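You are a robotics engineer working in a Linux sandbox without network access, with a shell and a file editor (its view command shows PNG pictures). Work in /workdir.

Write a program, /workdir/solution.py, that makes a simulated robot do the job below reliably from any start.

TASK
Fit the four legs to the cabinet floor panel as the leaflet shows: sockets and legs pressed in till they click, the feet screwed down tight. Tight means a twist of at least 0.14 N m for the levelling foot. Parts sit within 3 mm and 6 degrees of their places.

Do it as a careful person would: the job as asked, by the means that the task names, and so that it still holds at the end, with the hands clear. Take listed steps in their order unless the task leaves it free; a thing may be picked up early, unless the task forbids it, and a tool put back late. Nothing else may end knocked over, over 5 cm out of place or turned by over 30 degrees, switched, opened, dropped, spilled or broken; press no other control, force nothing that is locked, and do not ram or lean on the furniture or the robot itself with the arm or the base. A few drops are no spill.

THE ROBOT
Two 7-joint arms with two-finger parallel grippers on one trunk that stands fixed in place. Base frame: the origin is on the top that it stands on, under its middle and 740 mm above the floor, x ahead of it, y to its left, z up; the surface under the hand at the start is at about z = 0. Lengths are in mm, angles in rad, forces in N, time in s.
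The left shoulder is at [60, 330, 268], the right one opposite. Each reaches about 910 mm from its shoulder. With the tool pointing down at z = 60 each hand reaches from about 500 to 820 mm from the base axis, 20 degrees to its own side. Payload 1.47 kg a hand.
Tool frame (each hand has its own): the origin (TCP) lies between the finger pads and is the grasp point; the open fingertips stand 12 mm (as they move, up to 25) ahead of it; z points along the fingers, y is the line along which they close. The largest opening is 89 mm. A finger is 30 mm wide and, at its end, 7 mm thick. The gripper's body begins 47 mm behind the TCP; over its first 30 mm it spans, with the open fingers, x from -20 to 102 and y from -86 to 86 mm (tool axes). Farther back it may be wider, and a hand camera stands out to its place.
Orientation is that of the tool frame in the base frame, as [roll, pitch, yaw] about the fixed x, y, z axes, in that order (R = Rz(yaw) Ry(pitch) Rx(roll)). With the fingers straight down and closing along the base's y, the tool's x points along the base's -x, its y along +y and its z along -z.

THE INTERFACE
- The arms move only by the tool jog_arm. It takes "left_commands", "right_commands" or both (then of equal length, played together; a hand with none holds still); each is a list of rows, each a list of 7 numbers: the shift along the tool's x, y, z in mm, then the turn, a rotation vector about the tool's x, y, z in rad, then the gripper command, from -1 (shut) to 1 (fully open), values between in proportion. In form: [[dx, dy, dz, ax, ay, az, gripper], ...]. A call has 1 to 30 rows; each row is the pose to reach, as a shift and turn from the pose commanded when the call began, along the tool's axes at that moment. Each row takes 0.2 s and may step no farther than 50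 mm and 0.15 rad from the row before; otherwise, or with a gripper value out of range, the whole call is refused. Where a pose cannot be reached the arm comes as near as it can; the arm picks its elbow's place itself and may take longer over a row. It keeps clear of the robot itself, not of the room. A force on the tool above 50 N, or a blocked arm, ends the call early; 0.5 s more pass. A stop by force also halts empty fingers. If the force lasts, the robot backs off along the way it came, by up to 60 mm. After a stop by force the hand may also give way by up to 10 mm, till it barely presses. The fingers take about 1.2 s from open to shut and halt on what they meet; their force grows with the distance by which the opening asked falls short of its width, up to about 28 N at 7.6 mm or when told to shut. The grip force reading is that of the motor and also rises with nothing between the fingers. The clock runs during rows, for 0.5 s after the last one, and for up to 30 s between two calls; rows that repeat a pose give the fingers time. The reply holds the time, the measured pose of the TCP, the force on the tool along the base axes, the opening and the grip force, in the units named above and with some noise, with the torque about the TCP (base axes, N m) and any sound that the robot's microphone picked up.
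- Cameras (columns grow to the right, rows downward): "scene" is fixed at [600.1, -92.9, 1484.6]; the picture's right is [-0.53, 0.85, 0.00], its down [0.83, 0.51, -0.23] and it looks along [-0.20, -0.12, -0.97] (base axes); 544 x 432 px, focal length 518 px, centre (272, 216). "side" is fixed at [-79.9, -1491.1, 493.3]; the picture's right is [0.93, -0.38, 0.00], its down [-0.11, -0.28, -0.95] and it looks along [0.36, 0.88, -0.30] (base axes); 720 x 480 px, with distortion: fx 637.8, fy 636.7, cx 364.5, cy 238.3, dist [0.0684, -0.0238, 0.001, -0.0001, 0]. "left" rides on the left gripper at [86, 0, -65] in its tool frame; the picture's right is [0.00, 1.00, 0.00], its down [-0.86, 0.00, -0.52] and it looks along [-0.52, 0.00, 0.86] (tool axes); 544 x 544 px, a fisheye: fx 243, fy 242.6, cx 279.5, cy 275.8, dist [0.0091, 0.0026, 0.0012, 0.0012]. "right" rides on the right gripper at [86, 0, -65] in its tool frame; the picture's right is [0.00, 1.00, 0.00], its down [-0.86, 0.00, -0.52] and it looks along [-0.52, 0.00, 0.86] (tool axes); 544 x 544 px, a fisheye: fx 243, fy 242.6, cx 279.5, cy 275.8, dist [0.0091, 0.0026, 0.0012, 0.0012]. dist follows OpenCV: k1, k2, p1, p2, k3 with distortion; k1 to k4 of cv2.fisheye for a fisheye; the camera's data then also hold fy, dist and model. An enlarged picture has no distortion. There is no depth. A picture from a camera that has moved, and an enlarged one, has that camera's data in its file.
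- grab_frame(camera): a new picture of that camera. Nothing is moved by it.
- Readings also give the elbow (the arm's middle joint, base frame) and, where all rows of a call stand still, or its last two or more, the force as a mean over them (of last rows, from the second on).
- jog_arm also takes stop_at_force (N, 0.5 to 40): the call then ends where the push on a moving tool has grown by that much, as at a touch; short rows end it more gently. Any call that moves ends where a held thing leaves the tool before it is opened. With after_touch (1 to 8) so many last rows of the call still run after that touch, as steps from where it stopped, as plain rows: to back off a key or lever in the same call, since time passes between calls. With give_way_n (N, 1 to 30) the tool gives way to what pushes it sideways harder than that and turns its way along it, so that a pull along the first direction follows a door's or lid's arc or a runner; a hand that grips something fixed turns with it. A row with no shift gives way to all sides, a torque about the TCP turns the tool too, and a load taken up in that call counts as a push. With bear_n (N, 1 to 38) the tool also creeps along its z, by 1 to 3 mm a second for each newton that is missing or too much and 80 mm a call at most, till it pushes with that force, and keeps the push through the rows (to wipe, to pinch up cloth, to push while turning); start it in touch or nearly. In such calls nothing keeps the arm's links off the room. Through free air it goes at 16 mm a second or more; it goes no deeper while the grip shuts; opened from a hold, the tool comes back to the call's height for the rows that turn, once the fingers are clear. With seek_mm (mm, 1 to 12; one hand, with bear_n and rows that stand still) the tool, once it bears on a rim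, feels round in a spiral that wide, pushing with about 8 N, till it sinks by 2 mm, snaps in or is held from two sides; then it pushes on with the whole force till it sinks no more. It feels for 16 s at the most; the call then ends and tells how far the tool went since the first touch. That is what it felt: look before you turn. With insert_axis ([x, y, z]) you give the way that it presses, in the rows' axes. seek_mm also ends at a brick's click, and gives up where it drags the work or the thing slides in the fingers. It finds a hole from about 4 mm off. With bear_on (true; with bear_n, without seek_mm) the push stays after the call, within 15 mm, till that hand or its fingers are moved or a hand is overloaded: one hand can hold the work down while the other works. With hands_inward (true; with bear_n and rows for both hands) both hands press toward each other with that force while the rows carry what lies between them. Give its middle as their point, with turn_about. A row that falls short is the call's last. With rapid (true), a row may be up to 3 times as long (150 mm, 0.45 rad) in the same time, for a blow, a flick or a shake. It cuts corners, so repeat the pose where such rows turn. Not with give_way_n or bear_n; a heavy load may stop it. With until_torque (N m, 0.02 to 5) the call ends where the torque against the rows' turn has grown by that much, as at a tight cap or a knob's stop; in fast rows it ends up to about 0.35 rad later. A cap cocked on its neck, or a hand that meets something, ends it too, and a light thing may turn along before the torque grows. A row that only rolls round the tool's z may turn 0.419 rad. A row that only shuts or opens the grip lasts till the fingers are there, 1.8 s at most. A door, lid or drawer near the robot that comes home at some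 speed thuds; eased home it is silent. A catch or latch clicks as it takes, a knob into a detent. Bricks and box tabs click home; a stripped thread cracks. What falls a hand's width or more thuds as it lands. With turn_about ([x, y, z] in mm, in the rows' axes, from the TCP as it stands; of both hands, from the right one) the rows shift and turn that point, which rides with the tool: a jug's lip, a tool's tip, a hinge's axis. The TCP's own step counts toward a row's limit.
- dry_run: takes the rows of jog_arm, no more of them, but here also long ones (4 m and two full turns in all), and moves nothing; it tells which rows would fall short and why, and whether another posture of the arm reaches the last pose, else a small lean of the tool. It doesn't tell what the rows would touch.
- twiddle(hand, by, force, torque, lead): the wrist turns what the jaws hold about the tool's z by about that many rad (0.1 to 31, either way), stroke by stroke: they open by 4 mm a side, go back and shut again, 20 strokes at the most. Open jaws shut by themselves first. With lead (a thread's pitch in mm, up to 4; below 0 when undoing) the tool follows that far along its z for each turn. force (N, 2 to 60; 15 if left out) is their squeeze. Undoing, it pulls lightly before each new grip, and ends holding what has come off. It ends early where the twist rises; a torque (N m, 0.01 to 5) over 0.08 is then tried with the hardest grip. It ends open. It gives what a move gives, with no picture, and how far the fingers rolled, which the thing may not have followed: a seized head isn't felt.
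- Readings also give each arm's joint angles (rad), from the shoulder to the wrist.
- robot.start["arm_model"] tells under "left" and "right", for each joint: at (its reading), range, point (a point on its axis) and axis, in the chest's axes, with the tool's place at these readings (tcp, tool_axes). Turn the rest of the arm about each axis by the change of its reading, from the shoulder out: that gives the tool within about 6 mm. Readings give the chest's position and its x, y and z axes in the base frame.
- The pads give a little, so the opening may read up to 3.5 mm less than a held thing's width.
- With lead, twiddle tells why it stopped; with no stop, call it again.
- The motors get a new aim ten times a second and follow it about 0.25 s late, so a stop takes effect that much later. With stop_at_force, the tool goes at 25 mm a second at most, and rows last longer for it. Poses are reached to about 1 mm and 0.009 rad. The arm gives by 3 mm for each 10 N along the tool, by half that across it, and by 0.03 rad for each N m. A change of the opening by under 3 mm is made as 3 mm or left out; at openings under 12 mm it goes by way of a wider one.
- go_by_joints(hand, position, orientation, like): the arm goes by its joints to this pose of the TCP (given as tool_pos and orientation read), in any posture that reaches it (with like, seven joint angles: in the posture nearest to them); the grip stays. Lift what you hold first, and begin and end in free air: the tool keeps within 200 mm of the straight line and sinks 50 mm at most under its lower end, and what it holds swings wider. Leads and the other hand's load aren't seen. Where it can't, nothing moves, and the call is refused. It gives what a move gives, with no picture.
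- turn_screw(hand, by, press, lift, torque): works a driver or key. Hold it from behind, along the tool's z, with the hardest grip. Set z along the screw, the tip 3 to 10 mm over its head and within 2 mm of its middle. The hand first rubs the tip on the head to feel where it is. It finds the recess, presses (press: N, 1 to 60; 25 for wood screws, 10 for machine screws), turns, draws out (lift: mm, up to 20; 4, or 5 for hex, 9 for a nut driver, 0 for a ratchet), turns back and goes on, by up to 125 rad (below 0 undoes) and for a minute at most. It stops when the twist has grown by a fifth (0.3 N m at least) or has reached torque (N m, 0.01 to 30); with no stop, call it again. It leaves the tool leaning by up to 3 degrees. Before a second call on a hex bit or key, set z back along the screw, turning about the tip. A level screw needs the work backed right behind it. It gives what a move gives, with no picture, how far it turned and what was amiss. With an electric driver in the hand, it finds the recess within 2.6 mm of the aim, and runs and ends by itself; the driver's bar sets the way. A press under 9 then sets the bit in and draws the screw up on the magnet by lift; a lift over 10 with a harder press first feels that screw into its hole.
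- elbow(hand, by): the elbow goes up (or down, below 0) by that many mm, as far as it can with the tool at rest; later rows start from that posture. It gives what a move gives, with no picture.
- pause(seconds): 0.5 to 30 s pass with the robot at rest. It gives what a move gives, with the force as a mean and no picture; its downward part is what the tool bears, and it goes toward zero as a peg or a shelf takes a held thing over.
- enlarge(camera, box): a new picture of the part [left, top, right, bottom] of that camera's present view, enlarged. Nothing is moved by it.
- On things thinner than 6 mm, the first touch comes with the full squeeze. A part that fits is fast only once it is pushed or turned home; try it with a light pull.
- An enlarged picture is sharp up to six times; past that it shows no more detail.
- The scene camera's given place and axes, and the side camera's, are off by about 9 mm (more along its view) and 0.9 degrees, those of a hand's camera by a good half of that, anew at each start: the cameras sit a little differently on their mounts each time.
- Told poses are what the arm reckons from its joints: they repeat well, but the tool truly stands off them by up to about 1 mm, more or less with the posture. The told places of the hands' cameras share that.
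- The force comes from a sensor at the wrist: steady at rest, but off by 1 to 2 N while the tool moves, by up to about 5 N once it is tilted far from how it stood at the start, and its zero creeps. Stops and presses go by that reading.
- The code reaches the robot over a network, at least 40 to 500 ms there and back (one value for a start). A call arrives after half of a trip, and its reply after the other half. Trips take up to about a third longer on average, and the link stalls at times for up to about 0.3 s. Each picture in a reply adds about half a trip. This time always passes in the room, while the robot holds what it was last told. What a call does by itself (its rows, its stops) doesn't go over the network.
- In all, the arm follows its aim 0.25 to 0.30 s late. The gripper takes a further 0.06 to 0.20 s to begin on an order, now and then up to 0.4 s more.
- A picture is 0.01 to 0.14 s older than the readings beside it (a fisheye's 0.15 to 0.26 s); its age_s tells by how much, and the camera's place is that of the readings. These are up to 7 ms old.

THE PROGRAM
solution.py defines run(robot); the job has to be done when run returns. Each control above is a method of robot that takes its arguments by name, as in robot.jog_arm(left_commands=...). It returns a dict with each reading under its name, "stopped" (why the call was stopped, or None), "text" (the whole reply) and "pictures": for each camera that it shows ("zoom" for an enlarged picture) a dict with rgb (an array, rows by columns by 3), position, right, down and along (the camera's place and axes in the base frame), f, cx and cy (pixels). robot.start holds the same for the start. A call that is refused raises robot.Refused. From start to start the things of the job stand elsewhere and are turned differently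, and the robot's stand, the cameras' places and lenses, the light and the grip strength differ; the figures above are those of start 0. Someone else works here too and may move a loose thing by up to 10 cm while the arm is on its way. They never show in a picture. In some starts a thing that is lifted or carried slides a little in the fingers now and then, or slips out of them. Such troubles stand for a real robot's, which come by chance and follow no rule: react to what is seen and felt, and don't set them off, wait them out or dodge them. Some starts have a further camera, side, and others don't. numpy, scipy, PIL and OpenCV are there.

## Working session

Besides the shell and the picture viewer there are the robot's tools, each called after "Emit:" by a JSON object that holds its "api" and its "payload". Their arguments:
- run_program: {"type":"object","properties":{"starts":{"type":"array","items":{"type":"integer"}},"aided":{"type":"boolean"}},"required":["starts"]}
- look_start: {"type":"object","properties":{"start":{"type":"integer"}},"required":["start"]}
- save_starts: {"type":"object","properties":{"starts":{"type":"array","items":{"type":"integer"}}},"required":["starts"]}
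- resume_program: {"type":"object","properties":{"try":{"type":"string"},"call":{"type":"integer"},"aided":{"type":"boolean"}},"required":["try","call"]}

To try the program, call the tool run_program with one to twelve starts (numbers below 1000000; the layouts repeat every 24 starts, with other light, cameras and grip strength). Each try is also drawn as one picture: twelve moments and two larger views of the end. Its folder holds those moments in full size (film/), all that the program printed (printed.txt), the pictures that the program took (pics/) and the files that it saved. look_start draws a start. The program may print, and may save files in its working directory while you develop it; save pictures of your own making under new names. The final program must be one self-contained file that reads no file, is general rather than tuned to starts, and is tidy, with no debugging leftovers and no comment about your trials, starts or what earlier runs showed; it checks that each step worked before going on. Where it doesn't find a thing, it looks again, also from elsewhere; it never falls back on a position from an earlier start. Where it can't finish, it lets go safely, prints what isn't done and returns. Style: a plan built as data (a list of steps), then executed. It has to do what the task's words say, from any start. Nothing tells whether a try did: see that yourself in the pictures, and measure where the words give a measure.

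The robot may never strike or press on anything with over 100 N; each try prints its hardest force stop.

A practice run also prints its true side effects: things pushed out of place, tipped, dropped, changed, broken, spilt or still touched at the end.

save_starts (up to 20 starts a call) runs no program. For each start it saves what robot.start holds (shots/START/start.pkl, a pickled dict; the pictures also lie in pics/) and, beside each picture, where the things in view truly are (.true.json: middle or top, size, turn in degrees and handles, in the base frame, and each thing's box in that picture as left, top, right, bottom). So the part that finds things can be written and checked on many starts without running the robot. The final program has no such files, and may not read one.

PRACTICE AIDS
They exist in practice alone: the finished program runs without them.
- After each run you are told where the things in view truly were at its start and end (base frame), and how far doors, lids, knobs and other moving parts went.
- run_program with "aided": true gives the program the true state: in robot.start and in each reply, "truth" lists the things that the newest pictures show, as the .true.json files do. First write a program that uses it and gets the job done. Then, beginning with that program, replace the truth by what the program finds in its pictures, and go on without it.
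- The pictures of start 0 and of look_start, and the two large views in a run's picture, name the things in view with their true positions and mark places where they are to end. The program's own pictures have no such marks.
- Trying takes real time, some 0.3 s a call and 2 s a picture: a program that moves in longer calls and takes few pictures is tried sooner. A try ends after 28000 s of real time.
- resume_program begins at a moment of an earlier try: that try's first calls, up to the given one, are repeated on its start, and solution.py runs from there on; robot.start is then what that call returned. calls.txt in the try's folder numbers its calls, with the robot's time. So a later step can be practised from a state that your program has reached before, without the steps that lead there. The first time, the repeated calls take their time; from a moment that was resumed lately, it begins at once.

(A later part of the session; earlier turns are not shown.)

```bash
cd /workdir; ls; wc -l src/*.py; cat src/10_model.py
```

```text
ba2.py
ba_test.py
build.py
cam.py
kin.py
m1.png
m2.png
m3.png
m4.png
maps.png
maps.py
meas.py
mm.py
montage.py
ov.py
ov2.py
p1.txt
p2.txt
pics
runs
shots
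solution.py
src
start0
stats1.py
t_dbg.py
t_kin.py
t_mast.py
t_parts.py
t_plan.py
t_tmp.py
t_world.py
truth.py
util.py
worlds.pkl
  471 src/10_model.py
  363 src/20_vision.py
  147 src/30_parts.py
  388 src/40_plan.py
   83 src/50_rig.py
  448 src/60_job.py
   79 src/90_dev.py
 1979 total
"""Fit four sockets, four legs and four levelling feet to a cabinet floor panel.

The hand cameras find the bench, the leaflet, the panel and the parts, and are
calibrated on the panel. Arm moves are planned against that model. Lengths are
in mm, angles in rad; a pose is a 4 x 4 matrix in the base frame.
"""

import itertools
import re
from collections import namedtuple
from functools import lru_cache

import cv2
import numpy as np
from scipy import ndimage
from scipy.optimize import linear_sum_assignment
from scipy.spatial.transform import Rotation

# ---------------------------------------------------------------- the things

BENCH = (1400.0, 900.0)
LEAFLET = (420.0, 193.0, 265.0)
PANEL = (450.0, 264.0, 18.0)
HOLES = np.array([[175.0, 85, 18], [-175, 85, 18], [-175, -85, 18], [175, -85, 18]])
HOLE_RADIUS = 10.0

# A part is a stack of cylinders (from, to, radius) along its own z, which
# points up once it is fitted.
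SHAPES = {
    'socket': ((0, 12, 9.75), (12, 17, 29.0), (17, 44, 20.8)),
    'leg': ((0, 75.5, 16.3), (75.5, 101, 14.3), (101, 105, 13.0)),
    'foot': ((0, 28, 19.5), (28, 40, 28.5)),
}
CLUTTER = ((0, 70, 55.0),)      # room taken up by a thing that is no part of the job
# Elevations of that axis at which a part can rest; the usual one comes first.
RESTS = {
    'socket': np.radians([90, -90, -17.5, 58]),
    'leg': np.radians([0, 90, -90]),
    'foot': np.radians([90, -90, 17.8]),
}
# Held from its upper end, then from its lower end: the width between the pads
# and the place along the axis that the fingertips reach.
GRIPS = {
    'socket': ((42.0, 20.0), (58.0, 26.0)),
    'leg': ((32.5, 38.0), (32.5, 72.0)),
    'foot': ((57.0, 17.0), (39.0, 25.0)),
}
# Height of a part's lower end over the bench: at first touch, and when home.
ENTRY = {'socket': 18.0, 'leg': 50.0, 'foot': 128.0}
SEAT = {'socket': 6.0, 'leg': 23.0, 'foot': 101.0}
THREAD_START = 110.0
THREAD_PITCH = 3.0
TIGHT = 0.25

UP = np.array([0.0, 0.0, 1.0])


class Setback(Exception):
    """A step did not work out, and may be tried again."""


# ------------------------------------------------------------------ geometry

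def pose_of(position=(0, 0, 0), turn=(0, 0, 0)):
    """The pose with this position and this rotation vector."""
    pose = np.eye(4)
    pose[:3, :3] = cv2.Rodrigues(np.array(turn, float))[0]
    pose[:3, 3] = position
    return pose


def flat_pose(x, y, yaw):
    return pose_of((x, y, 0), (0, 0, yaw))


def inverse(pose):
    return np.linalg.inv(pose)


def apply(pose, points):
    return np.asarray(points, float) @ pose[:3, :3].T + pose[:3, 3]


def shifted(pose, shift):
    return pose_of(shift) @ pose


def turn_of(matrix):
    return Rotation.from_matrix(matrix[:3, :3]).as_rotvec()


def yaw_of(pose):
    """Heading of a pose whose y axis is level."""
    return np.arctan2(-pose[0, 1], pose[1, 1])


def length(vectors):
    return np.linalg.norm(vectors, axis=-1)


def axis_turns(axis, angles):
    """Rotation matrices about coordinate axis 0, 1 or 2."""
    i, j = (axis + 1) % 3, (axis + 2) % 3
    turns = np.zeros(np.shape(angles) + (3, 3))
    turns[..., axis, axis] = 1
    turns[..., i, i] = turns[..., j, j] = np.cos(angles)
    turns[..., j, i] = np.sin(angles)
    turns[..., i, j] = -turns[..., j, i]
    return turns


def resting_pose(kind, rest, xy, yaw, floor):
    """Pose of a part that rests on a level surface with its middle over xy."""
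    elevation = RESTS[kind][rest]
    low = min(end * np.sin(elevation) - radius * np.cos(elevation)
              for *ends, radius in SHAPES[kind] for end in ends)
    back = SHAPES[kind][-1][1] / 2 * np.cos(elevation)
    return flat_pose(*xy, yaw) @ pose_of((-back, 0, floor - low), (0, np.pi / 2 - elevation, 0))


class Part:
    """A loose part; distance is that from which it was seen."""

    def __init__(self, kind, rest, pose, distance=0.0):
        self.kind, self.rest, self.pose, self.distance = kind, rest, pose, distance
        self.shape = SHAPES[kind]
        self.failures = 0

    @property
    def middle(self):
        return apply(self.pose, (0, 0, self.shape[-1][1] / 2))

    @property
    def standing(self):
        return abs(self.pose[2, 2]) > 0.99


# ----------------------------------------------------------------- the robot

HANDS = ('left', 'right')
OTHER = {'left': 'right', 'right': 'left'}
OPEN = 89.0
# The model is that of the right arm; the left arm is its mirror image.
MIRROR = {'left': np.array([1.0, -1, 1]), 'right': np.ones(3)}
SHOULDER = np.array([60.0, -330, 268])
OFFSETS = np.array([[0, 0, 0], [0, 0, 0], [0, -293, 0], [52.5, 0, 0],
                    [77.5, -342.5, 0], [0, 0, 0], [76, 97, 0]])
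TWISTS = axis_turns(0, np.array([0, -1, 1, 1, 1, 1, -1]) * np.pi / 2)
SENSE = np.array([1, 1, 1, -1, 1, 1, 1])
ZERO = np.array([0, 0, 0, np.pi, 0, 0, 0])
TOOL_LENGTH = 149.8
CAMERA = pose_of((86, 0, -65), (0, -0.5427, 0)) @ flat_pose(0, 0, np.pi / 2)
LOWER = np.array([-3.054, -2.025, -3.054, -0.052, -3.054, -1.658, -3.054])
UPPER = np.array([3.054, 2.059, 3.054, 3.159, 3.054, 3.107, 3.054])

# Capsules (link, end, end, radius) around the links.
LINKS = (
    (0, (0, 0, -110), (0, 0, 0), 52), (0, (0, 0, 0), (0, 45, 0), 52),
    (1, (0, 0, 85), (0, -115, 85), 52), (1, (0, -120, 85), (0, -120, 0), 50),
    (1, (0, -120, 0), (0, -210, 0), 47),
    (2, (0, 0, -90), (52, 0, 0), 48), (2, (52, 0, 0), (52, -30, 0), 45),
    (3, (0, 0, 70), (77, -60, 70), 44), (3, (77, -70, 70), (77, -70, 0), 42),
    (3, (77, -70, 0), (77, -170, 0), 41),
    (4, (0, 0, -170), (0, 60, -70), 35), (4, (0, 62, -70), (0, 62, 0), 38),
    (5, (0, 0, -30), (0, 0, 10), 42), (5, (0, 0, 10), (76, -15, 0), 42),
    (5, (76, -20, 0), (76, 70, 0), 42),
    (6, (0, 0, -30), (0, 0, 20), 42),
)
# Cylinders (end, end, radius) of the camera mast and of the right arm's base.
MAST = (
    ((0, 0, 0), (0, 0, 58), 50), ((0, 0, 58), (0, 0, 90), 33),
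    ((-90, -15, 96), (70, -15, 96), 14), ((-90, 15, 96), (70, 15, 96), 14),
    ((-88, 0, 84), (-88, 0, 125), 34), ((-8, 0, 105), (-175, 0, 720), 22),
    ((-175, 0, 700), (-175, 0, 870), 24), ((-130, -75, 820), (-130, 75, 820), 60),
)
BASE = (
    ((60, -330, 0), (60, -330, 14), 64), ((60, -330, 0), (60, -330, 170), 50),
    ((60, -330, 40), (-35, -330, 40), 32),
)


def shoulder(hand):
    return SHOULDER * MIRROR[hand]


def mirrored(hand, pose):
    flip = np.append(MIRROR[hand], 1)
    return pose * flip * flip[:, None]


def link_frames(joints):
    """Axes and origins of the seven links and the tool, for any batch of postures."""
    spins = axis_turns(2, np.asarray(joints) * SENSE + ZERO)
    axes, origin = np.eye(3), np.zeros(spins.shape[:-3] + (3,)) + SHOULDER
    all_axes, origins = [], []
    for i in range(7):
        origin = origin + axes @ OFFSETS[i]
        axes = axes @ TWISTS[i] @ spins[..., i, :, :]
        all_axes.append(axes)
        origins.append(origin)
    return (np.stack(all_axes + [axes], -3),
            np.stack(origins + [origin + TOOL_LENGTH * axes[..., 2]], -2))


def tool_pose(hand, joints):
    axes, origins = link_frames(joints)
    pose = np.eye(4)
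    pose[:3, :3], pose[:3, 3] = axes[7], origins[7]
    return mirrored(hand, pose)


def jacobian(axes, origins):
    """Tool speed for each joint's; shifts are in units of 300 mm."""
    spin = axes[..., :7, :, 2] * SENSE[:, None]
    shift = np.cross(spin, origins[..., 7:, :] - origins[..., :7, :]) / 300
    return np.swapaxes(np.concatenate([shift, spin], -1), -1, -2)


def postures(hand, pose, spare=0.08):
    """Postures that reach a pose, solved in closed form for many last joint angles."""
    pose = mirrored(hand, pose)
    t7 = np.arange(-2.96, 2.97, 0.08)
    wrist = pose[:3, :3] @ axis_turns(2, -t7) @ TWISTS[6].T
    span = pose[:3, 3] - TOOL_LENGTH * pose[:3, 2] - wrist @ OFFSETS[6] - SHOULDER
    upper, crank, knee, fore = -OFFSETS[2, 1], OFFSETS[3, 0], OFFSETS[4, 0], -OFFSETS[4, 1]
    m, n = crank * knee - upper * fore, crank * fore + upper * knee
    found = []
    with np.errstate(invalid='ignore', divide='ignore'):
        excess = (span ** 2).sum(1) - upper ** 2 - crank ** 2 - knee ** 2 - fore ** 2
        t4 = np.arctan2(n, m) - np.arccos(excess / 2 / np.hypot(m, n))
        c, s = np.cos(t4)[:, None], np.sin(t4)[:, None]
        a, b = crank + knee * c + fore * s, upper + knee * s - fore * c
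        dx, dy = (span * wrist[..., 0]).sum(1), (span * wrist[..., 1]).sum(1)
        for bend in (1, -1):
            t6 = np.arctan2(dx, dy) + bend * np.arccos((a * s - b * c)[:, 0] / np.hypot(dx, dy))
            z5 = wrist[..., 0] * np.sin(t6)[:, None] + wrist[..., 1] * np.cos(t6)[:, None]
            x3 = (c * span + b * z5) / (a * c + b * s)
            z3 = (s * span - a * z5) / (a * c + b * s)
            y3 = np.cross(z3, x3)
            t5 = np.arctan2((wrist[..., 2] * (c * x3 + s * z3)).sum(1), (wrist[..., 2] * y3).sum(1))
            t6 = (t6 + np.pi) % (2 * np.pi) - np.pi
            for k in (1, -1):
                t1, t2 = np.arctan2(k * z3[:, 1], k * z3[:, 0]), k * np.arccos(z3[:, 2])
                t3 = np.arctan2(k * y3[:, 2], -k * x3[:, 2])
                found.append((np.stack([t1, t2, t3, t4, t5, t6, t7], 1) - ZERO) * SENSE)
    found = np.concatenate(found)
    return found[((found > LOWER + spare) & (found < UPPER - spare)).all(1)]


def follow(hand, joints, goal, steps=4):
    """Postures along the straight line to a pose with the least joint motion, or None."""
    start = mirrored(hand, tool_pose(hand, joints))
    goal = mirrored(hand, goal)
    turn = turn_of(goal[:3, :3] @ start[:3, :3].T)
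    way = [np.asarray(joints, float)]
    for share in np.arange(1, steps + 1) / steps:
        position = start[:3, 3] + share * (goal[:3, 3] - start[:3, 3])
        facing = pose_of(turn=turn * share)[:3, :3] @ start[:3, :3]
        joints = way[-1]
        for _ in range(6):
            axes, origins = link_frames(joints)
            error = np.append((position - origins[7]) / 300, np.cross(axes[7].T, facing.T).sum(0) / 2)
            if length(error) < 1e-3:
                break
            rates = jacobian(axes, origins)
            joints = joints + rates.T @ np.linalg.solve(rates @ rates.T + 1e-4 * np.eye(6), error)
        else:
            return None
        if (joints < LOWER + 0.03).any() or (joints > UPPER - 0.03).any():
            return None
        way.append(joints)
    return np.array(way)


def beads(start, end, radius):
    """Spheres (x, y, z, radius) that fill a capsule."""
    count = 1 + int(np.ceil(length(np.subtract(end, start)) / radius))
    return np.c_[np.linspace(start, end, count), np.full(count, radius)]


def fingertip(opening):
    """How far the fingertips stand ahead of the TCP."""
    return np.interp(opening, (33, 42, 58, 75, 89), (24.5, 23.5, 21.5, 17.5, 12))


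@lru_cache(maxsize=None)
def hand_spheres(opening):
    """Spheres that fill the gripper and its camera, in the tool frame."""
    tip, pad = fingertip(opening), opening / 2
    knuckle = (0, np.interp(opening, (0, 33, 58, 89), (42, 57, 67, 77)),
               np.interp(opening, (0, 33, 58, 89), (-42, -48, -55, -68)))
    half = np.concatenate([
        beads((-12, pad + 4, tip - 4), (12, pad + 4, tip - 4), 4.5)[::2],
        *(beads((-9, pad + 7, tip - back), (9, pad + 7, tip - back), 7.5)[::3] for back in (12, 23, 34)),
        beads((0, pad + 12, tip - 45), knuckle, 12), beads(knuckle, (0, 45, -82), 12)[1:],
        [(x, y, -60, 16) for x in (-10, 10) for y in (12, 36)], [(0, 24, -90, 32), (0, 10, -120, 39)]])
    middle = [(-40, 0, -100, 23), (91, 0, -77, 22), (68, 0, -99, 11), (48, 0, -112, 11)]
    return np.concatenate([half, half * (1, -1, 1, 1), middle])


def part_spheres(shape, pose):
    """Spheres that fill a part."""
    spheres = []
    for low, high, radius in shape:
        size = min(radius, max((high - low) / 2, 6))
        if size > 0.6 * radius:
            inset = min(radius, (high - low) / 2)
            spheres += list(beads((0, 0, low + inset), (0, 0, high - inset), radius))
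        else:
            spheres += [((radius - size) * np.cos(a), (radius - size) * np.sin(a), (low + high) / 2, size)
                        for a in np.arange(10) * np.pi / 5]
    spheres = np.array(spheres, float)
    return np.c_[apply(pose, spheres[:, :3]), spheres[:, 3]]


class Body:
    """Spheres that fill one arm, its hand and the load in it."""

    def __init__(self, hand, opening=OPEN, load=None):
        groups = [(link, beads(*capsule)) for link, *capsule in LINKS]
        groups.append((7, hand_spheres(round(opening))))
        if load is not None:
            groups.append((7, load))
        self.hand, self.loaded = hand, load is not None
        self.link = np.concatenate([np.full(len(spheres), link) for link, spheres in groups])
        spheres = np.concatenate([spheres for _, spheres in groups])
        self.local, self.radius = spheres[:, :3], spheres[:, 3]

    def centres(self, joints):
        axes, origins = link_frames(joints)
        return MIRROR[self.hand] * np.concatenate(
            [self.local[self.link == i] @ np.swapaxes(axes[..., i, :, :], -1, -2) + origins[..., i, None, :]
             for i in range(8)], -2)

    def spheres(self, joints):
        return np.c_[self.centres(joints), self.radius]

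    def own_gap(self, centres):
        """The least gap between the wrist or hand and the rest of the arm."""
        gaps = []
        for far, near in ((self.link >= 5, self.link <= 2),
                          ((self.link == 7) & (self.local[:, 0] > 60), (self.link == 3) | (self.link == 4))):
            a, b = centres[:, far], centres[:, near]
            square = (a * a).sum(2)[:, :, None] + (b * b).sum(2)[:, None] - 2 * a @ np.swapaxes(b, 1, 2)
            gaps.append((np.sqrt(np.abs(square)) - self.radius[far, None] - self.radius[near]).min((1, 2)))
        return np.minimum(*gaps)

    def gaps(self, solids, joints):
        """For each posture, the least gap around the arm and that around the hand."""
        centres = self.centres(joints)
        moving = self.link > 0
        gaps = solids.distance(centres[:, moving]) - self.radius[moving]
        in_hand = self.link[moving] == 7
        return np.minimum(gaps[:, ~in_hand].min(1), self.own_gap(centres) + 4), gaps[:, in_hand].min(1)


# ----------------------------------------------------------------- the scene

def planes(pose, rows):
    """A convex solid as six planes (normal, offset), given in the frame of a pose."""
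    rows = np.array(list(rows) + [rows[0]] * (6 - len(rows)), float)
    rows /= length(rows[:, :3])[:, None]
    normals = rows[:, :3] @ pose[:3, :3].T
    return np.c_[normals, rows[:, 3] + normals @ pose[:3, 3]]


def cylinders_of(shape, pose):
    return [(apply(pose, (0, 0, low)), apply(pose, (0, 0, high)), radius) for low, high, radius in shape]


def fixed_cylinders():
    return list(MAST) + [(MIRROR[hand] * start, MIRROR[hand] * end, radius)
                         for hand in HANDS for start, end, radius in BASE]


class Solids:
    """Convex solids, cylinders and spheres to keep clear of."""

    def __init__(self, convex, cylinders, spheres):
        self.planes = np.concatenate(convex).astype(np.float32)
        starts, ends, radii = (np.array(column, np.float32) for column in zip(*cylinders))
        self.middles, self.radii = (starts + ends) / 2, radii
        self.halves = length(ends - starts) / 2
        self.axes = (ends - starts) / (2 * self.halves[:, None])
        self.spheres = spheres.astype(np.float32)

    def distance(self, points, reach=120.0):
        """Distance of each point from the nearest solid; exact only within reach."""
        shape = points.shape[:-1]
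        points = points.reshape(-1, 3).astype(np.float32)
        low, high = points.min(0) - reach, points.max(0) + reach
        sides = self.planes[:, :3] @ points.T - self.planes[:, 3:]
        least = sides.reshape(-1, 6, len(points)).max(1).min(0)

        def squares(centres):
            return np.abs((centres * centres).sum(1)[:, None] + (points * points).sum(1) - 2 * centres @ points.T)

        size = (self.halves + self.radii)[:, None]
        near = ((self.middles + size > low) & (self.middles - size < high)).all(1)
        if near.any():
            along = self.axes[near] @ points.T - (self.axes[near] * self.middles[near]).sum(1)[:, None]
            out = np.sqrt(np.abs(squares(self.middles[near]) - along ** 2)) - self.radii[near, None]
            over = np.abs(along) - self.halves[near, None]
            gaps = np.where((out > 0) & (over > 0), np.sqrt(out * out + over * over), np.maximum(out, over))
            least = np.minimum(least, gaps.min(0))
        near = ((self.spheres[:, :3] > low - 50) & (self.spheres[:, :3] < high + 50)).all(1)
        if near.any():
            gaps = np.sqrt(squares(self.spheres[near, :3])) - self.spheres[near, 3:]
            least = np.minimum(least, gaps.min(0))
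        return least.reshape(shape)


class Scene:
    """What is known of the room. The y axes of bench and leaflet point to the wall."""

    def __init__(self):
        self.bench = self.leaflet = self.panel = None
        self.loose = []
        self.clutter = []
        self.fitted = [[] for _ in HOLES]

    def hole_pose(self, hole, height=0.0):
        return self.panel @ pose_of((*HOLES[hole, :2], height))

    def stack(self, hole):
        """The shape of what stands out of a hole."""
        return tuple((max(low + SEAT[kind], PANEL[2]), high + SEAT[kind], radius)
                     for kind in self.fitted[hole] for low, high, radius in SHAPES[kind]
                     if high + SEAT[kind] > PANEL[2])

    def inset(self, thing, size, points):
        """How far points lie inside the outline of the bench or the panel."""
        local = apply(inverse(thing), points)[..., :2]
        return (np.array(size[:2]) / 2 - np.abs(local)).min(-1)

    def floor(self, point):
        return PANEL[2] if self.inset(self.panel, PANEL, point) > 0 else 0.0

    def leaflet_corners(self):
        width, depth, height = LEAFLET
        return apply(self.leaflet, [(side * width / 2, y, z) for side in (-1, 1)
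                                    for y, z in ((-depth / 2, 0), (depth / 2, 0), (30, height))])

    def solids(self, spheres=np.zeros((0, 4)), skip_part=None, skip_hole=None):
        end, wall = BENCH[0] / 2, BENCH[1] / 2
        width, depth, height = LEAFLET
        convex = [
            planes(np.eye(4), [(0, 0, 1, 0)]),
            planes(self.bench, [(0, -1, 0, 25 - wall)]),
            # The shelf on the wall, with its brackets.
            planes(self.bench, [(0, -1, 0, 300 - wall), (0, -0.72, -1, -0.72 * wall - 520)]),
            # Whatever stands beyond the ends of the bench.
            planes(self.bench, [(-1, 0, 0, -end - 200), (0, 0, 1, 520)]),
            planes(self.bench, [(1, 0, 0, -end - 200), (0, 0, 1, 520)]),
            planes(self.leaflet, [(1, 0, 0, width / 2 + 12), (-1, 0, 0, width / 2 + 12), (0, 0, 1, height + 10),
                                  (0, -1, 0.46, depth / 2 + 12), (0, 1, 0, depth / 2 + 12)]),
            planes(self.panel, [(1, 0, 0, PANEL[0] / 2), (-1, 0, 0, PANEL[0] / 2), (0, 1, 0, PANEL[1] / 2),
                                (0, -1, 0, PANEL[1] / 2), (0, 0, 1, PANEL[2])]),
        ]
        cylinders = [(start, end, radius + 4) for start, end, radius in fixed_cylinders()]
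        for xy in self.clutter:
            cylinders += cylinders_of(CLUTTER, flat_pose(*xy, 0))
        for part in self.loose:
            if part is not skip_part:
                cylinders += cylinders_of(part.shape, part.pose)
        for hole in range(len(HOLES)):
            if hole != skip_hole:
                cylinders += cylinders_of(self.stack(hole), self.hole_pose(hole))
        return Solids(convex, cylinders, spheres)
```

```bash
cd /workdir; cat src/20_vision.py src/30_parts.py
```

```text
# ------------------------------------------------------------------ pictures

RED, BLUE = 0, 2
WOOD_TINT = 0.33    # log(red / blue) of the bench top over that of white
GLARE = 0.2         # pixels by which bright areas spread into dark ones
CELL = 10.0
GRID = np.stack(np.meshgrid(np.arange(-700, 1400, CELL), np.arange(-1300, 1300, CELL), indexing='ij'), -1)
Outline = namedtuple('Outline', 'points normals channels')


def at_height(xy, height):
    return np.concatenate([xy, np.full(xy.shape[:-1] + (1,), height)], -1)


def disc(radius):
    return cv2.getStructuringElement(cv2.MORPH_ELLIPSE, (2 * radius + 1,) * 2)


def fill(mask, polygons, value=1):
    for polygon in polygons:
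        cv2.fillConvexPoly(mask, np.round(np.clip(polygon, -4e3, 4e3) * 8).astype(np.int32), value, shift=3)
    return mask


class View:
    """A picture with its camera, and the pixels in which the robot is not in the way."""

    def __init__(self, camera, picture, robot_spheres, mount=np.zeros(6)):
        self.camera = camera
        axes = np.array([picture['right'], picture['down'], picture['along']], float).T
        self.told = pose_of(picture['position'], Rotation.from_matrix(axes).as_rotvec())
        self.focal = np.array([picture['f'], picture.get('fy', picture['f'])])
        self.centre = np.array([picture['cx'], picture['cy']])
        self.fisheye = picture['dist'] if picture.get('model') == 'fisheye' else None
        self.rgb = cv2.GaussianBlur(np.asarray(picture['rgb'], np.float32), (0, 0), 0.8)
        self.size = self.rgb.shape[:2]
        self.robot_spheres = robot_spheres
        self.mount(mount)
        self.sort_colours()

    def mount(self, error):
        """Correct the told pose by the camera's mounting error, and mask the robot."""
        self.pose = self.told @ pose_of(error[:3], error[3:])
        self.to_camera = inverse(self.pose)
        clear = np.ones(self.size, np.uint8)
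        if self.fisheye is not None:
            clear[:] = 0
            cv2.circle(clear, (self.size[1] // 2, self.size[0] // 2), self.size[0] // 2 - 9, 1, -1)
        centres, radii = apply(self.to_camera, self.robot_spheres[:, :3]), self.robot_spheres[:, 3]
        distance = length(centres)
        radii = radii + 1.5 + 0.015 * distance
        shown = (distance > 1.2 * radii) & (centres[:, 2] > -0.3 * distance)
        centres, radii, distance = centres[shown], radii[shown], distance[shown]
        side = np.cross(centres, (0.6, 0.8, 0))
        side /= length(side)[:, None]
        ahead = centres / distance[:, None]
        turn = np.arange(12)[:, None, None] * np.pi / 6
        rims = ahead + np.tan(np.arcsin(radii / distance))[:, None] * (
            np.cos(turn) * side + np.sin(turn) * np.cross(ahead, side))
        fill(clear, self.image_of(rims).swapaxes(0, 1)[(rims[..., 2] > -0.7).all(0)], 0)
        self.clear = clear > 0

    def sort_colours(self):
        """Find the camera's colour cast, and with it the wood and the white."""
        smooth = cv2.blur(self.rgb, (3, 3))
        self.grey = smooth.mean(2)
        tint = np.log((smooth[..., RED] + 2) / (smooth[..., BLUE] + 2))
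        counts, edges = np.histogram(tint[(self.grey > 60) & (self.grey < 245)], np.arange(-0.2, 0.8, 0.01))
        counts = np.sqrt(ndimage.gaussian_filter1d(counts.astype(float), 3))
        apart = round(WOOD_TINT * 100)
        cast = edges[np.argmax(counts[:50] + counts[apart:apart + 50])]
        self.tint = tint - cast
        self.wood = (self.tint > WOOD_TINT / 2) & (self.tint < 0.75) & (self.grey > 25)
        wood = self.wood & self.clear
        self.level = np.median(self.grey[wood]) if wood.sum() > 2000 else 0.8 * np.percentile(self.grey, 80)
        self.wood &= self.grey > 0.3 * self.level
        self.white = (self.tint < WOOD_TINT / 2) & (self.grey > 0.7 * self.level)

    def bend(self, angle):
        return angle * np.polyval([*self.fisheye[::-1], 1], angle * angle)

    def image_of(self, points):
        """Pixels of points that are given in the camera's frame."""
        if self.fisheye is None:
            scale = 1 / np.maximum(points[..., 2], 1e-3)
        else:
            out = np.hypot(points[..., 0], points[..., 1]) + 1e-9
            scale = self.bend(np.arctan2(out, points[..., 2])) / out
        return points[..., :2] * scale[..., None] * self.focal + self.centre

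    def project(self, points):
        return self.image_of(apply(self.to_camera, points))

    def ground(self, pixels, height):
        """Where the rays through pixels of a hand camera meet a level plane."""
        flat = (np.asarray(pixels, float) - self.centre) / self.focal
        bent = angle = length(flat)[..., None] + 1e-9
        for _ in range(4):
            angle = angle * bent / self.bend(angle)
        rays = np.concatenate([flat * np.sin(angle) / bent, np.cos(angle)], -1) @ self.pose[:3, :3].T
        return self.pose[:3, 3] + rays * (height - self.pose[2, 3]) / np.minimum(rays[..., 2:], -1e-3)

    def sample(self, mask, pixels):
        """A mask's values at pixels; zero outside the picture."""
        column, row = np.moveaxis(np.round(np.clip(pixels, -1, 9999)).astype(int), -1, 0)
        inside = (column >= 0) & (column < self.size[1]) & (row >= 0) & (row < self.size[0])
        return mask[row * inside, column * inside] * inside

    def hull(self, corners):
        """The image of a convex solid, as a mask."""
        share = np.linspace(0, 1, 9)[:, None, None, None]
        points = apply(self.to_camera, corners[:, None] * share + corners * (1 - share)).reshape(-1, 3)
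        pixels = self.image_of(points[points[:, 2] > 0]).astype(np.float32)
        return fill(np.zeros(self.size, np.uint8), [cv2.convexHull(pixels)[:, 0]] if len(pixels) else []) > 0

    def hide(self, mask):
        self.clear = self.clear & ~mask

    def edges(self, pixels, outline, span):
        """For each pixel, the way along its normal to a bright-to-dark edge, and whether there is one."""
        ways = np.arange(-span - 1, span + 1.01, 0.5)
        probes = (pixels[:, None] + ways[:, None] * outline.normals[:, None]).astype(np.float32)
        rows = np.arange(len(pixels))
        values = cv2.remap(self.rgb, probes, None, cv2.INTER_LINEAR)[rows, :, outline.channels]
        fall = values[:, :-2] - values[:, 2:]
        weight = 1 - 0.4 * (ways[1:-1] / span) ** 2
        # The panel's own edge is the one that begins in its white top.
        white = values[:, np.maximum(np.arange(fall.shape[1]) - 2, 0)] / (values.max(1, keepdims=True) + 1)
        weight = weight * np.where(outline.channels[:, None] == BLUE, white ** 3, 1)
        best = np.argmax((fall * weight)[:, 2:-2], 1) + 2
        best += np.argmax([fall[rows, best + k] for k in (-1, 0, 1)], 0) - 1
        before, peak, after = (fall[rows, best + k] for k in (-1, 0, 1))
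        way = ways[best + 1] - GLARE + 0.25 * (after - before) / np.maximum(2 * peak - before - after, 1e-3)
        found = (peak >= np.maximum(before, after)) & (peak > 2 + 0.03 * values[rows, best])
        return way, found & self.sample(self.clear, pixels + way[:, None] * outline.normals)


# ------------------------------------------------- outlines and their fitting

@lru_cache(maxsize=None)
def rims_of(shape):
    turn = np.arange(32) * np.pi / 16
    return np.array([[(radius * np.cos(a), radius * np.sin(a), z) for z in (low, high) for a in turn]
                     for low, high, radius in shape])


def silhouette(view, shape, relative):
    """Convex polygons that make up a part's image; relative is its pose in the camera."""
    pixels = view.image_of(apply(relative, rims_of(shape))).astype(np.float32)
    return [cv2.convexHull(rims)[:, 0] for rims in pixels]


def part_outline(view, shape, relative):
    """Points of a part that lie on the border of its image."""
    rims = rims_of(shape)
    pixels = view.image_of(apply(relative, rims))
    hulls = []
    for points, image in zip(rims, pixels):
        order = cv2.convexHull(image.astype(np.float32), returnPoints=False)[:, 0]
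        sides = image[np.roll(order, -1)] - image[order]
        inward = sides[:, ::-1] * (-1, 1) / (length(sides)[:, None] + 1e-9)
        spans = points[np.roll(order, -1)] - points[order]
        counts = np.ceil(length(spans) / 4.5).astype(int)
        which = np.repeat(np.arange(len(order)), counts)
        share = np.concatenate([(np.arange(count) + 0.5) / count for count in counts])
        hulls.append((points[order][which] + share[:, None] * spans[which], inward[which],
                      image[order][which] + share[:, None] * sides[which], inward, (inward * image[order]).sum(1)))
    points, normals = [], []
    for hull in hulls:
        outer = np.ones(len(hull[0]), bool)
        for other in hulls:
            if other is not hull:
                outer &= (hull[2] @ other[3].T - other[4]).min(1) < -0.2
        points.append(hull[0][outer])
        normals.append(hull[1][outer])
    points = np.concatenate(points)
    return Outline(points, np.concatenate(normals), np.full(len(points), RED))


def panel_outline(view, scene, relative):
    """The panel's edges, its empty holes and the borders of the parts fitted to it."""
    half = np.array(PANEL[:2]) / 2
    points, along = [], []
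    for axis, side in itertools.product((0, 1), (1, -1)):
        for way in np.arange(4 - half[1 - axis], half[1 - axis] - 3, 6):
            points.append(np.append(np.roll((side * half[axis], way), axis), PANEL[2]))
            along.append(np.append(np.roll((side, 0), axis), 0))
    ring = np.array([(np.cos(a), np.sin(a), 0) for a in np.arange(24) * np.pi / 12])
    outlines = []
    for hole, place in enumerate(HOLES):
        if scene.fitted[hole]:
            foot = pose_of((*place[:2], 0))
            stack = part_outline(view, scene.stack(hole), relative @ foot)
            outlines.append(stack._replace(points=apply(foot, stack.points)))
        else:
            points += list(place + HOLE_RADIUS * ring)
            along += list(-ring)
    points, outward = np.array(points), np.array(along)
    pixels = view.image_of(apply(relative, points))
    tangents = view.image_of(apply(relative, points + np.cross(UP, outward))) - pixels
    normals = tangents[:, ::-1] * (-1, 1) / (length(tangents)[:, None] + 1e-9)
    outlines.append(Outline(points, normals, np.full(len(points), BLUE)))
    return Outline(*(np.concatenate(column) for column in zip(*outlines)))


def match_edges(view, outline, relative, span):
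    """Outline points with the edge found for each, and the number of points in plain view."""
    pixels = view.image_of(apply(relative, outline.points))
    shown = view.sample(view.clear, pixels)
    outline, pixels = Outline(*(column[shown] for column in outline)), pixels[shown]
    if not shown.any():
        return outline.points, outline.normals, np.zeros(0), 0
    way, found = view.edges(pixels, outline, span)
    targets = (pixels * outline.normals).sum(1) + way
    return outline.points[found], outline.normals[found], targets[found], shown.sum()


def fit_edges(views, outline_of, relative_of, spread, spans):
    """Fit a model to the edges in views.

    relative_of(view, values) is the model's pose in a camera; the values start
    at zero and may stray by spread. Returns them, the share of the visible
    outline that then lies on an edge, and the number of such points.
    """
    spread = np.asarray(spread, float)
    values = np.zeros(len(spread))
    for span in spans:
        matches = []
        for view in views:
            relative = relative_of(view, values)
            matches.append(match_edges(view, outline_of(view, relative), relative, span))

        def misses(trial):
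            return np.concatenate([
                (view.image_of(apply(relative_of(view, trial), points)) * normals).sum(1) - targets
                for view, (points, normals, targets, _) in zip(views, matches)])

        miss = misses(values)
        slopes = np.array([misses(values + step) - miss for step in np.diag(spread * 1e-3)]).T * 1e3
        change = np.zeros(len(spread))
        for scale in np.geomspace(span / 2, max(span / 8, 0.5), 6):
            weights = 1 / (1 + ((miss + slopes @ change) / scale) ** 2) ** 2 / 2
            change = -np.linalg.solve((slopes.T * weights) @ slopes + np.eye(len(spread)),
                                      (slopes.T * weights) @ miss + values / spread)
        values = values + change * spread
    hits = np.exp(-(misses(values) / 0.9) ** 2).sum()
    return values, hits / max(sum(match[3] for match in matches), 1), hits


# ----------------------------------------------- the bench, leaflet and panel

def overhead(views, colour, height):
    """For each cell of the grid: how many views show the colour there, and how many another."""
    having, lacking = np.zeros((2,) + GRID.shape[:2], np.float32)
    for view in views:
        points = at_height(GRID, height)
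        pixels = view.project(points)
        steep = length(GRID - view.pose[:2, 3]) < 2.6 * (view.pose[2, 3] - height)
        shown, has = view.sample(view.clear, pixels) & steep, view.sample(getattr(view, colour), pixels)
        having += shown & has
        lacking += shown & ~has
    return having, lacking


def box(x, y, width, depth):
    """A rectangle with soft edges."""
    return np.clip(np.minimum(width / 2 - np.abs(x), depth / 2 - np.abs(y)) / CELL + 0.5, 0, 1)


def best_place(layers, reach, yaws, allowed=True):
    """The score and level pose at which patterns, as functions of x and y, best match their maps."""
    offsets = np.arange(-reach, reach + 1, CELL)
    dx, dy = np.meshgrid(offsets, offsets, indexing='ij')

    def match(yaw):
        x, y = dx * np.cos(yaw) + dy * np.sin(yaw), dy * np.cos(yaw) - dx * np.sin(yaw)
        score = sum(cv2.filter2D(layer.astype(np.float32), -1, pattern(x, y).astype(np.float32),
                                 borderType=cv2.BORDER_CONSTANT) for layer, pattern in layers)
        score = np.where(allowed, score, -np.inf)
        return score.max(), yaw, tuple(GRID.reshape(-1, 2)[np.argmax(score)])

    yaw = max(map(match, yaws))[1]
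    score, yaw, xy = max(map(match, yaw + np.radians([-2, -1, 0, 1, 2])))
    return score, flat_pose(*xy, yaw)


def find_bench(views):
    wood, other = overhead(views, 'wood', 0)
    share = (wood - other) / (wood + other + 0.5)
    inside = np.where(wood > 0, np.maximum(share, 0), 0.3 * share)
    return best_place([(inside, lambda x, y: box(x, y, *BENCH)),
                       (-share, lambda x, y: box(x, y, BENCH[0] + 200, BENCH[1] + 200) - box(x, y, *BENCH))],
                      950, np.radians(np.arange(0, 180, 4)), length(GRID) < 800)[1]


def find_panel(views, allowed):
    """The likeliest place of a white rectangle of the panel's size."""
    white, other = overhead(views, 'white', PANEL[2])
    share = (white - other) / (white + other + 0.5)
    width, depth = PANEL[:2]
    return best_place([(share, lambda x, y: 3 * box(x, y, width, depth) - 2 * box(x, y, width + 60, depth + 60))],
                      300, np.radians(np.arange(0, 180, 4)), allowed)[1]


def find_leaflet(views, scene):
    """The leaflet hides the wood under it and stands by the wall; returns it and the bench facing that wall."""
    wood, other = overhead(views, 'wood', 0)
    points = at_height(GRID, 0)
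    free = (scene.inset(scene.bench, BENCH, points) > 10) & (scene.inset(scene.panel, PANEL, points) < -10)
    hidden = free * (other - 3 * wood) / (other + 3 * wood + 0.3)
    width, depth = LEAFLET[:2]
    options = []
    for half_turn in (0, np.pi):
        bench = scene.bench @ flat_pose(0, 0, half_turn)
        from_wall = BENCH[1] / 2 - apply(inverse(bench), points)[..., 1]
        score, leaflet = best_place(
            [(hidden, lambda x, y: 2 * box(x, y + depth / 4, width, depth / 2)
              - box(x, y + depth / 4 + 20, width + 80, depth / 2 + 40))],
            300, yaw_of(bench) + np.radians(np.arange(-20, 21, 4)), (from_wall > 50) & (from_wall < 300))
        options.append((score, leaflet, bench))
    return max(options, key=lambda option: option[0])[1:]


def refine_panel(view, scene, panel, spans):
    """The panel's pose from its edges in one view, with the support for it."""
    values, support, hits = fit_edges(
        [view], lambda view, relative: panel_outline(view, scene, relative),
        lambda view, values: view.to_camera @ panel @ flat_pose(*values), (10, 10, 0.05), spans)
    return panel @ flat_pose(*values), support, hits


def refine_hold(view, shape, held):
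    """A part's pose in the hand from its edges, with the support for it. It can slide and pivot between the pads."""
    tool = view.to_camera @ view.told @ inverse(CAMERA)

    def moved(values):
        return pose_of(values[:3] + 10 * UP, (0, values[3], 0)) @ shifted(held, -10 * UP)

    values, support, hits = fit_edges(
        [view], lambda view, relative: part_outline(view, shape, relative),
        lambda view, values: tool @ moved(values), (2, 0.7, 2, 0.05), (16, 9, 4, 2))
    return moved(values), support, hits


def seat_error(view, scene, hole):
    """How far the topmost part in a hole stands over its seat, with the support for it."""
    shape = scene.stack(hole)[-2:]
    values, support, _ = fit_edges(
        [view], lambda view, relative: part_outline(view, shape, relative),
        lambda view, values: view.to_camera @ scene.hole_pose(hole, values[0]), (5,), (12, 6, 3, 2))
    return values[0], support


def calibrate(views, scene):
    """One hand camera's mounting error and the panel's pose, from several views of it."""
    values, support, hits = fit_edges(
        views, lambda view, relative: panel_outline(view, scene, relative),
        lambda view, values: inverse(view.told @ pose_of(values[:3], values[3:6]))
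        @ scene.panel @ flat_pose(*values[6:]),
        (6, 6, 10, 0.01, 0.01, 0.01, 15, 15, 0.05), (14, 9, 5, 3, 2, 2))
    return values[:6], scene.panel @ flat_pose(*values[6:]), support, hits


# ----------------------------------------------------------- the loose parts

SIGHT = 680.0       # parts are looked for up to this far from a hand camera
Fit = namedtuple('Fit', 'score area part')


class PartFinder:
    """Explains the patches of one hand-camera view that are neither wood nor panel."""

    def __init__(self, view, scene):
        self.view, self.scene = view, scene
        pixels = np.stack(np.meshgrid(*(np.arange(0.5, size, 2) for size in view.size[::-1])), -1)
        self.places = cv2.resize(view.ground(pixels, PANEL[2]).astype(np.float32), view.size[::-1])
        on_panel = scene.inset(scene.panel, PANEL, self.places) > 3
        on_bench = scene.inset(scene.bench, BENCH, self.places) > 35
        self.range = length(self.places - view.pose[:3, 3])
        dark = view.grey < 0.42 * view.level
        bluish = (view.tint < -0.085) & (view.grey < 1.05 * view.level)
        neutral = (view.tint < WOOD_TINT / 2) & (view.grey < 1.1 * view.level)
        patch = np.where(on_panel, dark | bluish, neutral | (dark & (view.tint * view.grey < 0.11 * view.level)))
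        corners = np.array(list(itertools.product(*((-size / 2 - 3, size / 2 + 3) for size in PANEL[:2]), (0, PANEL[2]))))
        panel_side = view.hull(apply(scene.panel, corners)) & ~on_panel
        doubtful = (panel_side | ~on_bench) & ~(bluish & on_bench) & (view.grey > 0.25 * view.level)
        self.known = view.clear & ~doubtful & (self.range < SIGHT + 150)
        self.patch = cv2.morphologyEx((patch & self.known).astype(np.uint8), cv2.MORPH_OPEN, disc(1)) > 0
        self.yellow = (view.tint > 1.0) & (view.rgb[..., 1] > 0.6 * view.rgb[..., RED]) & self.known & on_bench
        self.yellow &= view.rgb[..., RED] > 0.7 * view.level
        for hole in range(len(HOLES)):
            self.explain(scene.stack(hole) or ((PANEL[2] - 1, PANEL[2], HOLE_RADIUS + 2),), scene.hole_pose(hole))

    def cover(self, shape, pose):
        return fill(np.zeros(self.view.size, np.uint8), silhouette(self.view, shape, self.view.to_camera @ pose))

    def explain(self, shape, pose):
        self.known &= cv2.dilate(self.cover(shape, pose), disc(2)) == 0

    def shares(self, part):
        """How much of a part's image is in plain view, how much of that is patch, and how much around it."""
        cover = self.cover(part.shape, part.pose)
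        x, y, width, height = cv2.boundingRect(cover)
        margin = max(2, min(width, height) // 7)
        window = np.s_[max(y - 2 * margin, 0):y + height + 2 * margin, max(x - 2 * margin, 0):x + width + 2 * margin]
        cover, known, patch = cover[window], self.known[window], self.patch[window]
        inside = (cv2.erode(cover, disc(1)) > 0) & known
        around = (cv2.dilate(cover, disc(margin + 1)) > cv2.dilate(cover, disc(1))) & known
        if inside.sum() < 40:
            return 0, 0, 1, inside, window
        whole = cv2.contourArea(cv2.convexHull(np.concatenate(
            silhouette(self.view, part.shape, self.view.to_camera @ part.pose))))
        return (cover & known).sum() / whole, patch[inside].mean(), patch[around].sum() / (around.sum() + 1), inside, window

    def refine(self, kind, rest, xy, yaw):
        """Fit one guess to the edges and judge it."""
        view, shape = self.view, SHAPES[kind]
        floor = self.scene.floor((*xy, 0))
        start = resting_pose(kind, rest, (0, 0), yaw, floor)
        distance = length((*xy, floor) - view.pose[:3, 3])
        scale = view.focal[0] / distance
        values, support, hits = fit_edges(
            [view], lambda view, relative: part_outline(view, shape, relative),
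            lambda view, values: view.to_camera @ flat_pose(*(xy + values[:2]), values[2]) @ start,
            (8, 8, 0.2 if abs(start[2, 2]) < 0.99 else 1e-6), (round(2 + 5 * scale), round(2 + 2 * scale), 2))
        part = Part(kind, rest, flat_pose(*(xy + values[:2]), values[2]) @ start, distance)
        shown, filled, spill, inside, window = self.shares(part)
        if shown < 0.45 or filled < 0.7 or hits < 12 or self.yellow[window][inside].mean() > 0.01:
            return Fit(0, 0, part)
        brightness = np.percentile(view.grey[window][inside], 75) / view.level
        wrong_colour = max(0.58 - brightness, 0) if kind == 'foot' else max(brightness - 0.55, 0)
        part.distance = distance / min(shown + 0.2, 1)
        return Fit(support * min(filled + 0.1, 1) - 0.5 * spill - 3 * wrong_colour - 0.06 * (rest > 0), inside.sum(), part)

    def guesses(self, seed, rests):
        """For each kind of rest, the place and heading near a pixel that best cover the patch."""
        view = self.view
        reach = int(min(115 * view.focal[0] / self.range[seed[1], seed[0]], 220)) + 4
        zoom = min(36 / reach, 1)
        size = round(2 * reach * zoom)
        warp = np.array([[zoom, 0, (reach - seed[0]) * zoom], [0, zoom, (reach - seed[1]) * zoom]])
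        evidence = cv2.warpAffine(self.known * (2 * self.patch.astype(np.float32) - 1), warp, (size, size))
        floor = self.scene.floor(self.places[seed[1], seed[0]])
        found = []
        for kind, rest in rests:
            options = []
            standing = abs(np.sin(RESTS[kind][rest])) > 0.99
            for yaw in [0] if standing else np.arange(16) * np.pi / 8:
                middle = Part(kind, rest, resting_pose(kind, rest, (0, 0), yaw, floor)).middle
                pose = resting_pose(kind, rest, view.ground(seed, middle[2])[:2], yaw, floor)
                polygons = [(polygon - seed + reach) * zoom
                            for polygon in silhouette(view, SHAPES[kind], view.to_camera @ pose)]
                cover = fill(np.zeros((size, size), np.uint8), polygons)
                x, y, width, height = cv2.boundingRect(cover)
                if min(width, height) < 2:
                    continue
                cover = cover[y:y + height, x:x + width].astype(np.float32)
                gain = cv2.matchTemplate(evidence, cover, cv2.TM_CCORR)
                # The seed has to stay inside the part.
                rows, columns = size // 2 - np.array(np.nonzero(cover))
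                valid = (rows >= 0) & (columns >= 0) & (rows < gain.shape[0]) & (columns < gain.shape[1])
                if valid.any():
                    rows, columns = rows[valid], columns[valid]
                    best = np.argmax(gain[rows, columns])
                    pixel = seed + np.array([columns[best] - x, rows[best] - y]) / zoom
                    options.append((gain[rows[best], columns[best]], yaw, view.ground(pixel, middle[2])[:2]))
            if options:
                gain, yaw, xy = max(options, key=lambda option: option[0])
                found += [(gain, kind, rest, xy, yaw + flip) for flip in ([0] if standing else [0, np.pi])]
        most = max((guess[0] for guess in found), default=0)
        return [guess[1:] for guess in found if guess[0] > 0.5 * most]

    def identify(self, seed):
        fits = [self.refine(*guess) for guess in self.guesses(seed, [(kind, 0) for kind in RESTS])]
        if max((fit.score for fit in fits), default=0) < 0.75:
            unusual = [(kind, rest) for kind in RESTS for rest in range(1, len(RESTS[kind]))]
            fits += [self.refine(*guess) for guess in self.guesses(seed, unusual)]
        largest = max((fit.area for fit in fits), default=0)
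        fits = [fit for fit in fits if fit.score > 0.3]
        return max(fits, key=lambda fit: fit.score + 0.3 * fit.area / largest).part if fits else None

    def search(self, sight):
        """The parts in view, and the places of patches that no part explains."""
        parts, doubts = [], []
        tried = self.range > sight
        for _ in range(20):
            thickness = cv2.distanceTransform((self.patch & self.known).astype(np.uint8), cv2.DIST_L2, 3)
            thickness *= (thickness > 2.5) * ~tried * self.range / self.view.focal[0]
            seed = np.array(cv2.minMaxLoc(thickness)[3])
            if thickness.max() < 10:
                break
            part = self.identify(seed)
            if part:
                parts.append(part)
                self.explain(part.shape, part.pose)
            else:
                doubts.append(self.places[seed[1], seed[0]])
                tried |= length(self.places - doubts[-1]) < 35
        return parts, doubts

    def is_gone(self, part):
        shown, filled = self.shares(part)[:2]
        return shown > 0.5 and filled < 0.4

    def clutter(self):
        """Places of the black and yellow things that are no part of the job."""
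        count, _, stats, centres = cv2.connectedComponentsWithStats(self.yellow.astype(np.uint8))
        return [self.view.ground(centres[i], 45)[:2] for i in range(1, count) if stats[i, cv2.CC_STAT_AREA] > 15]
```

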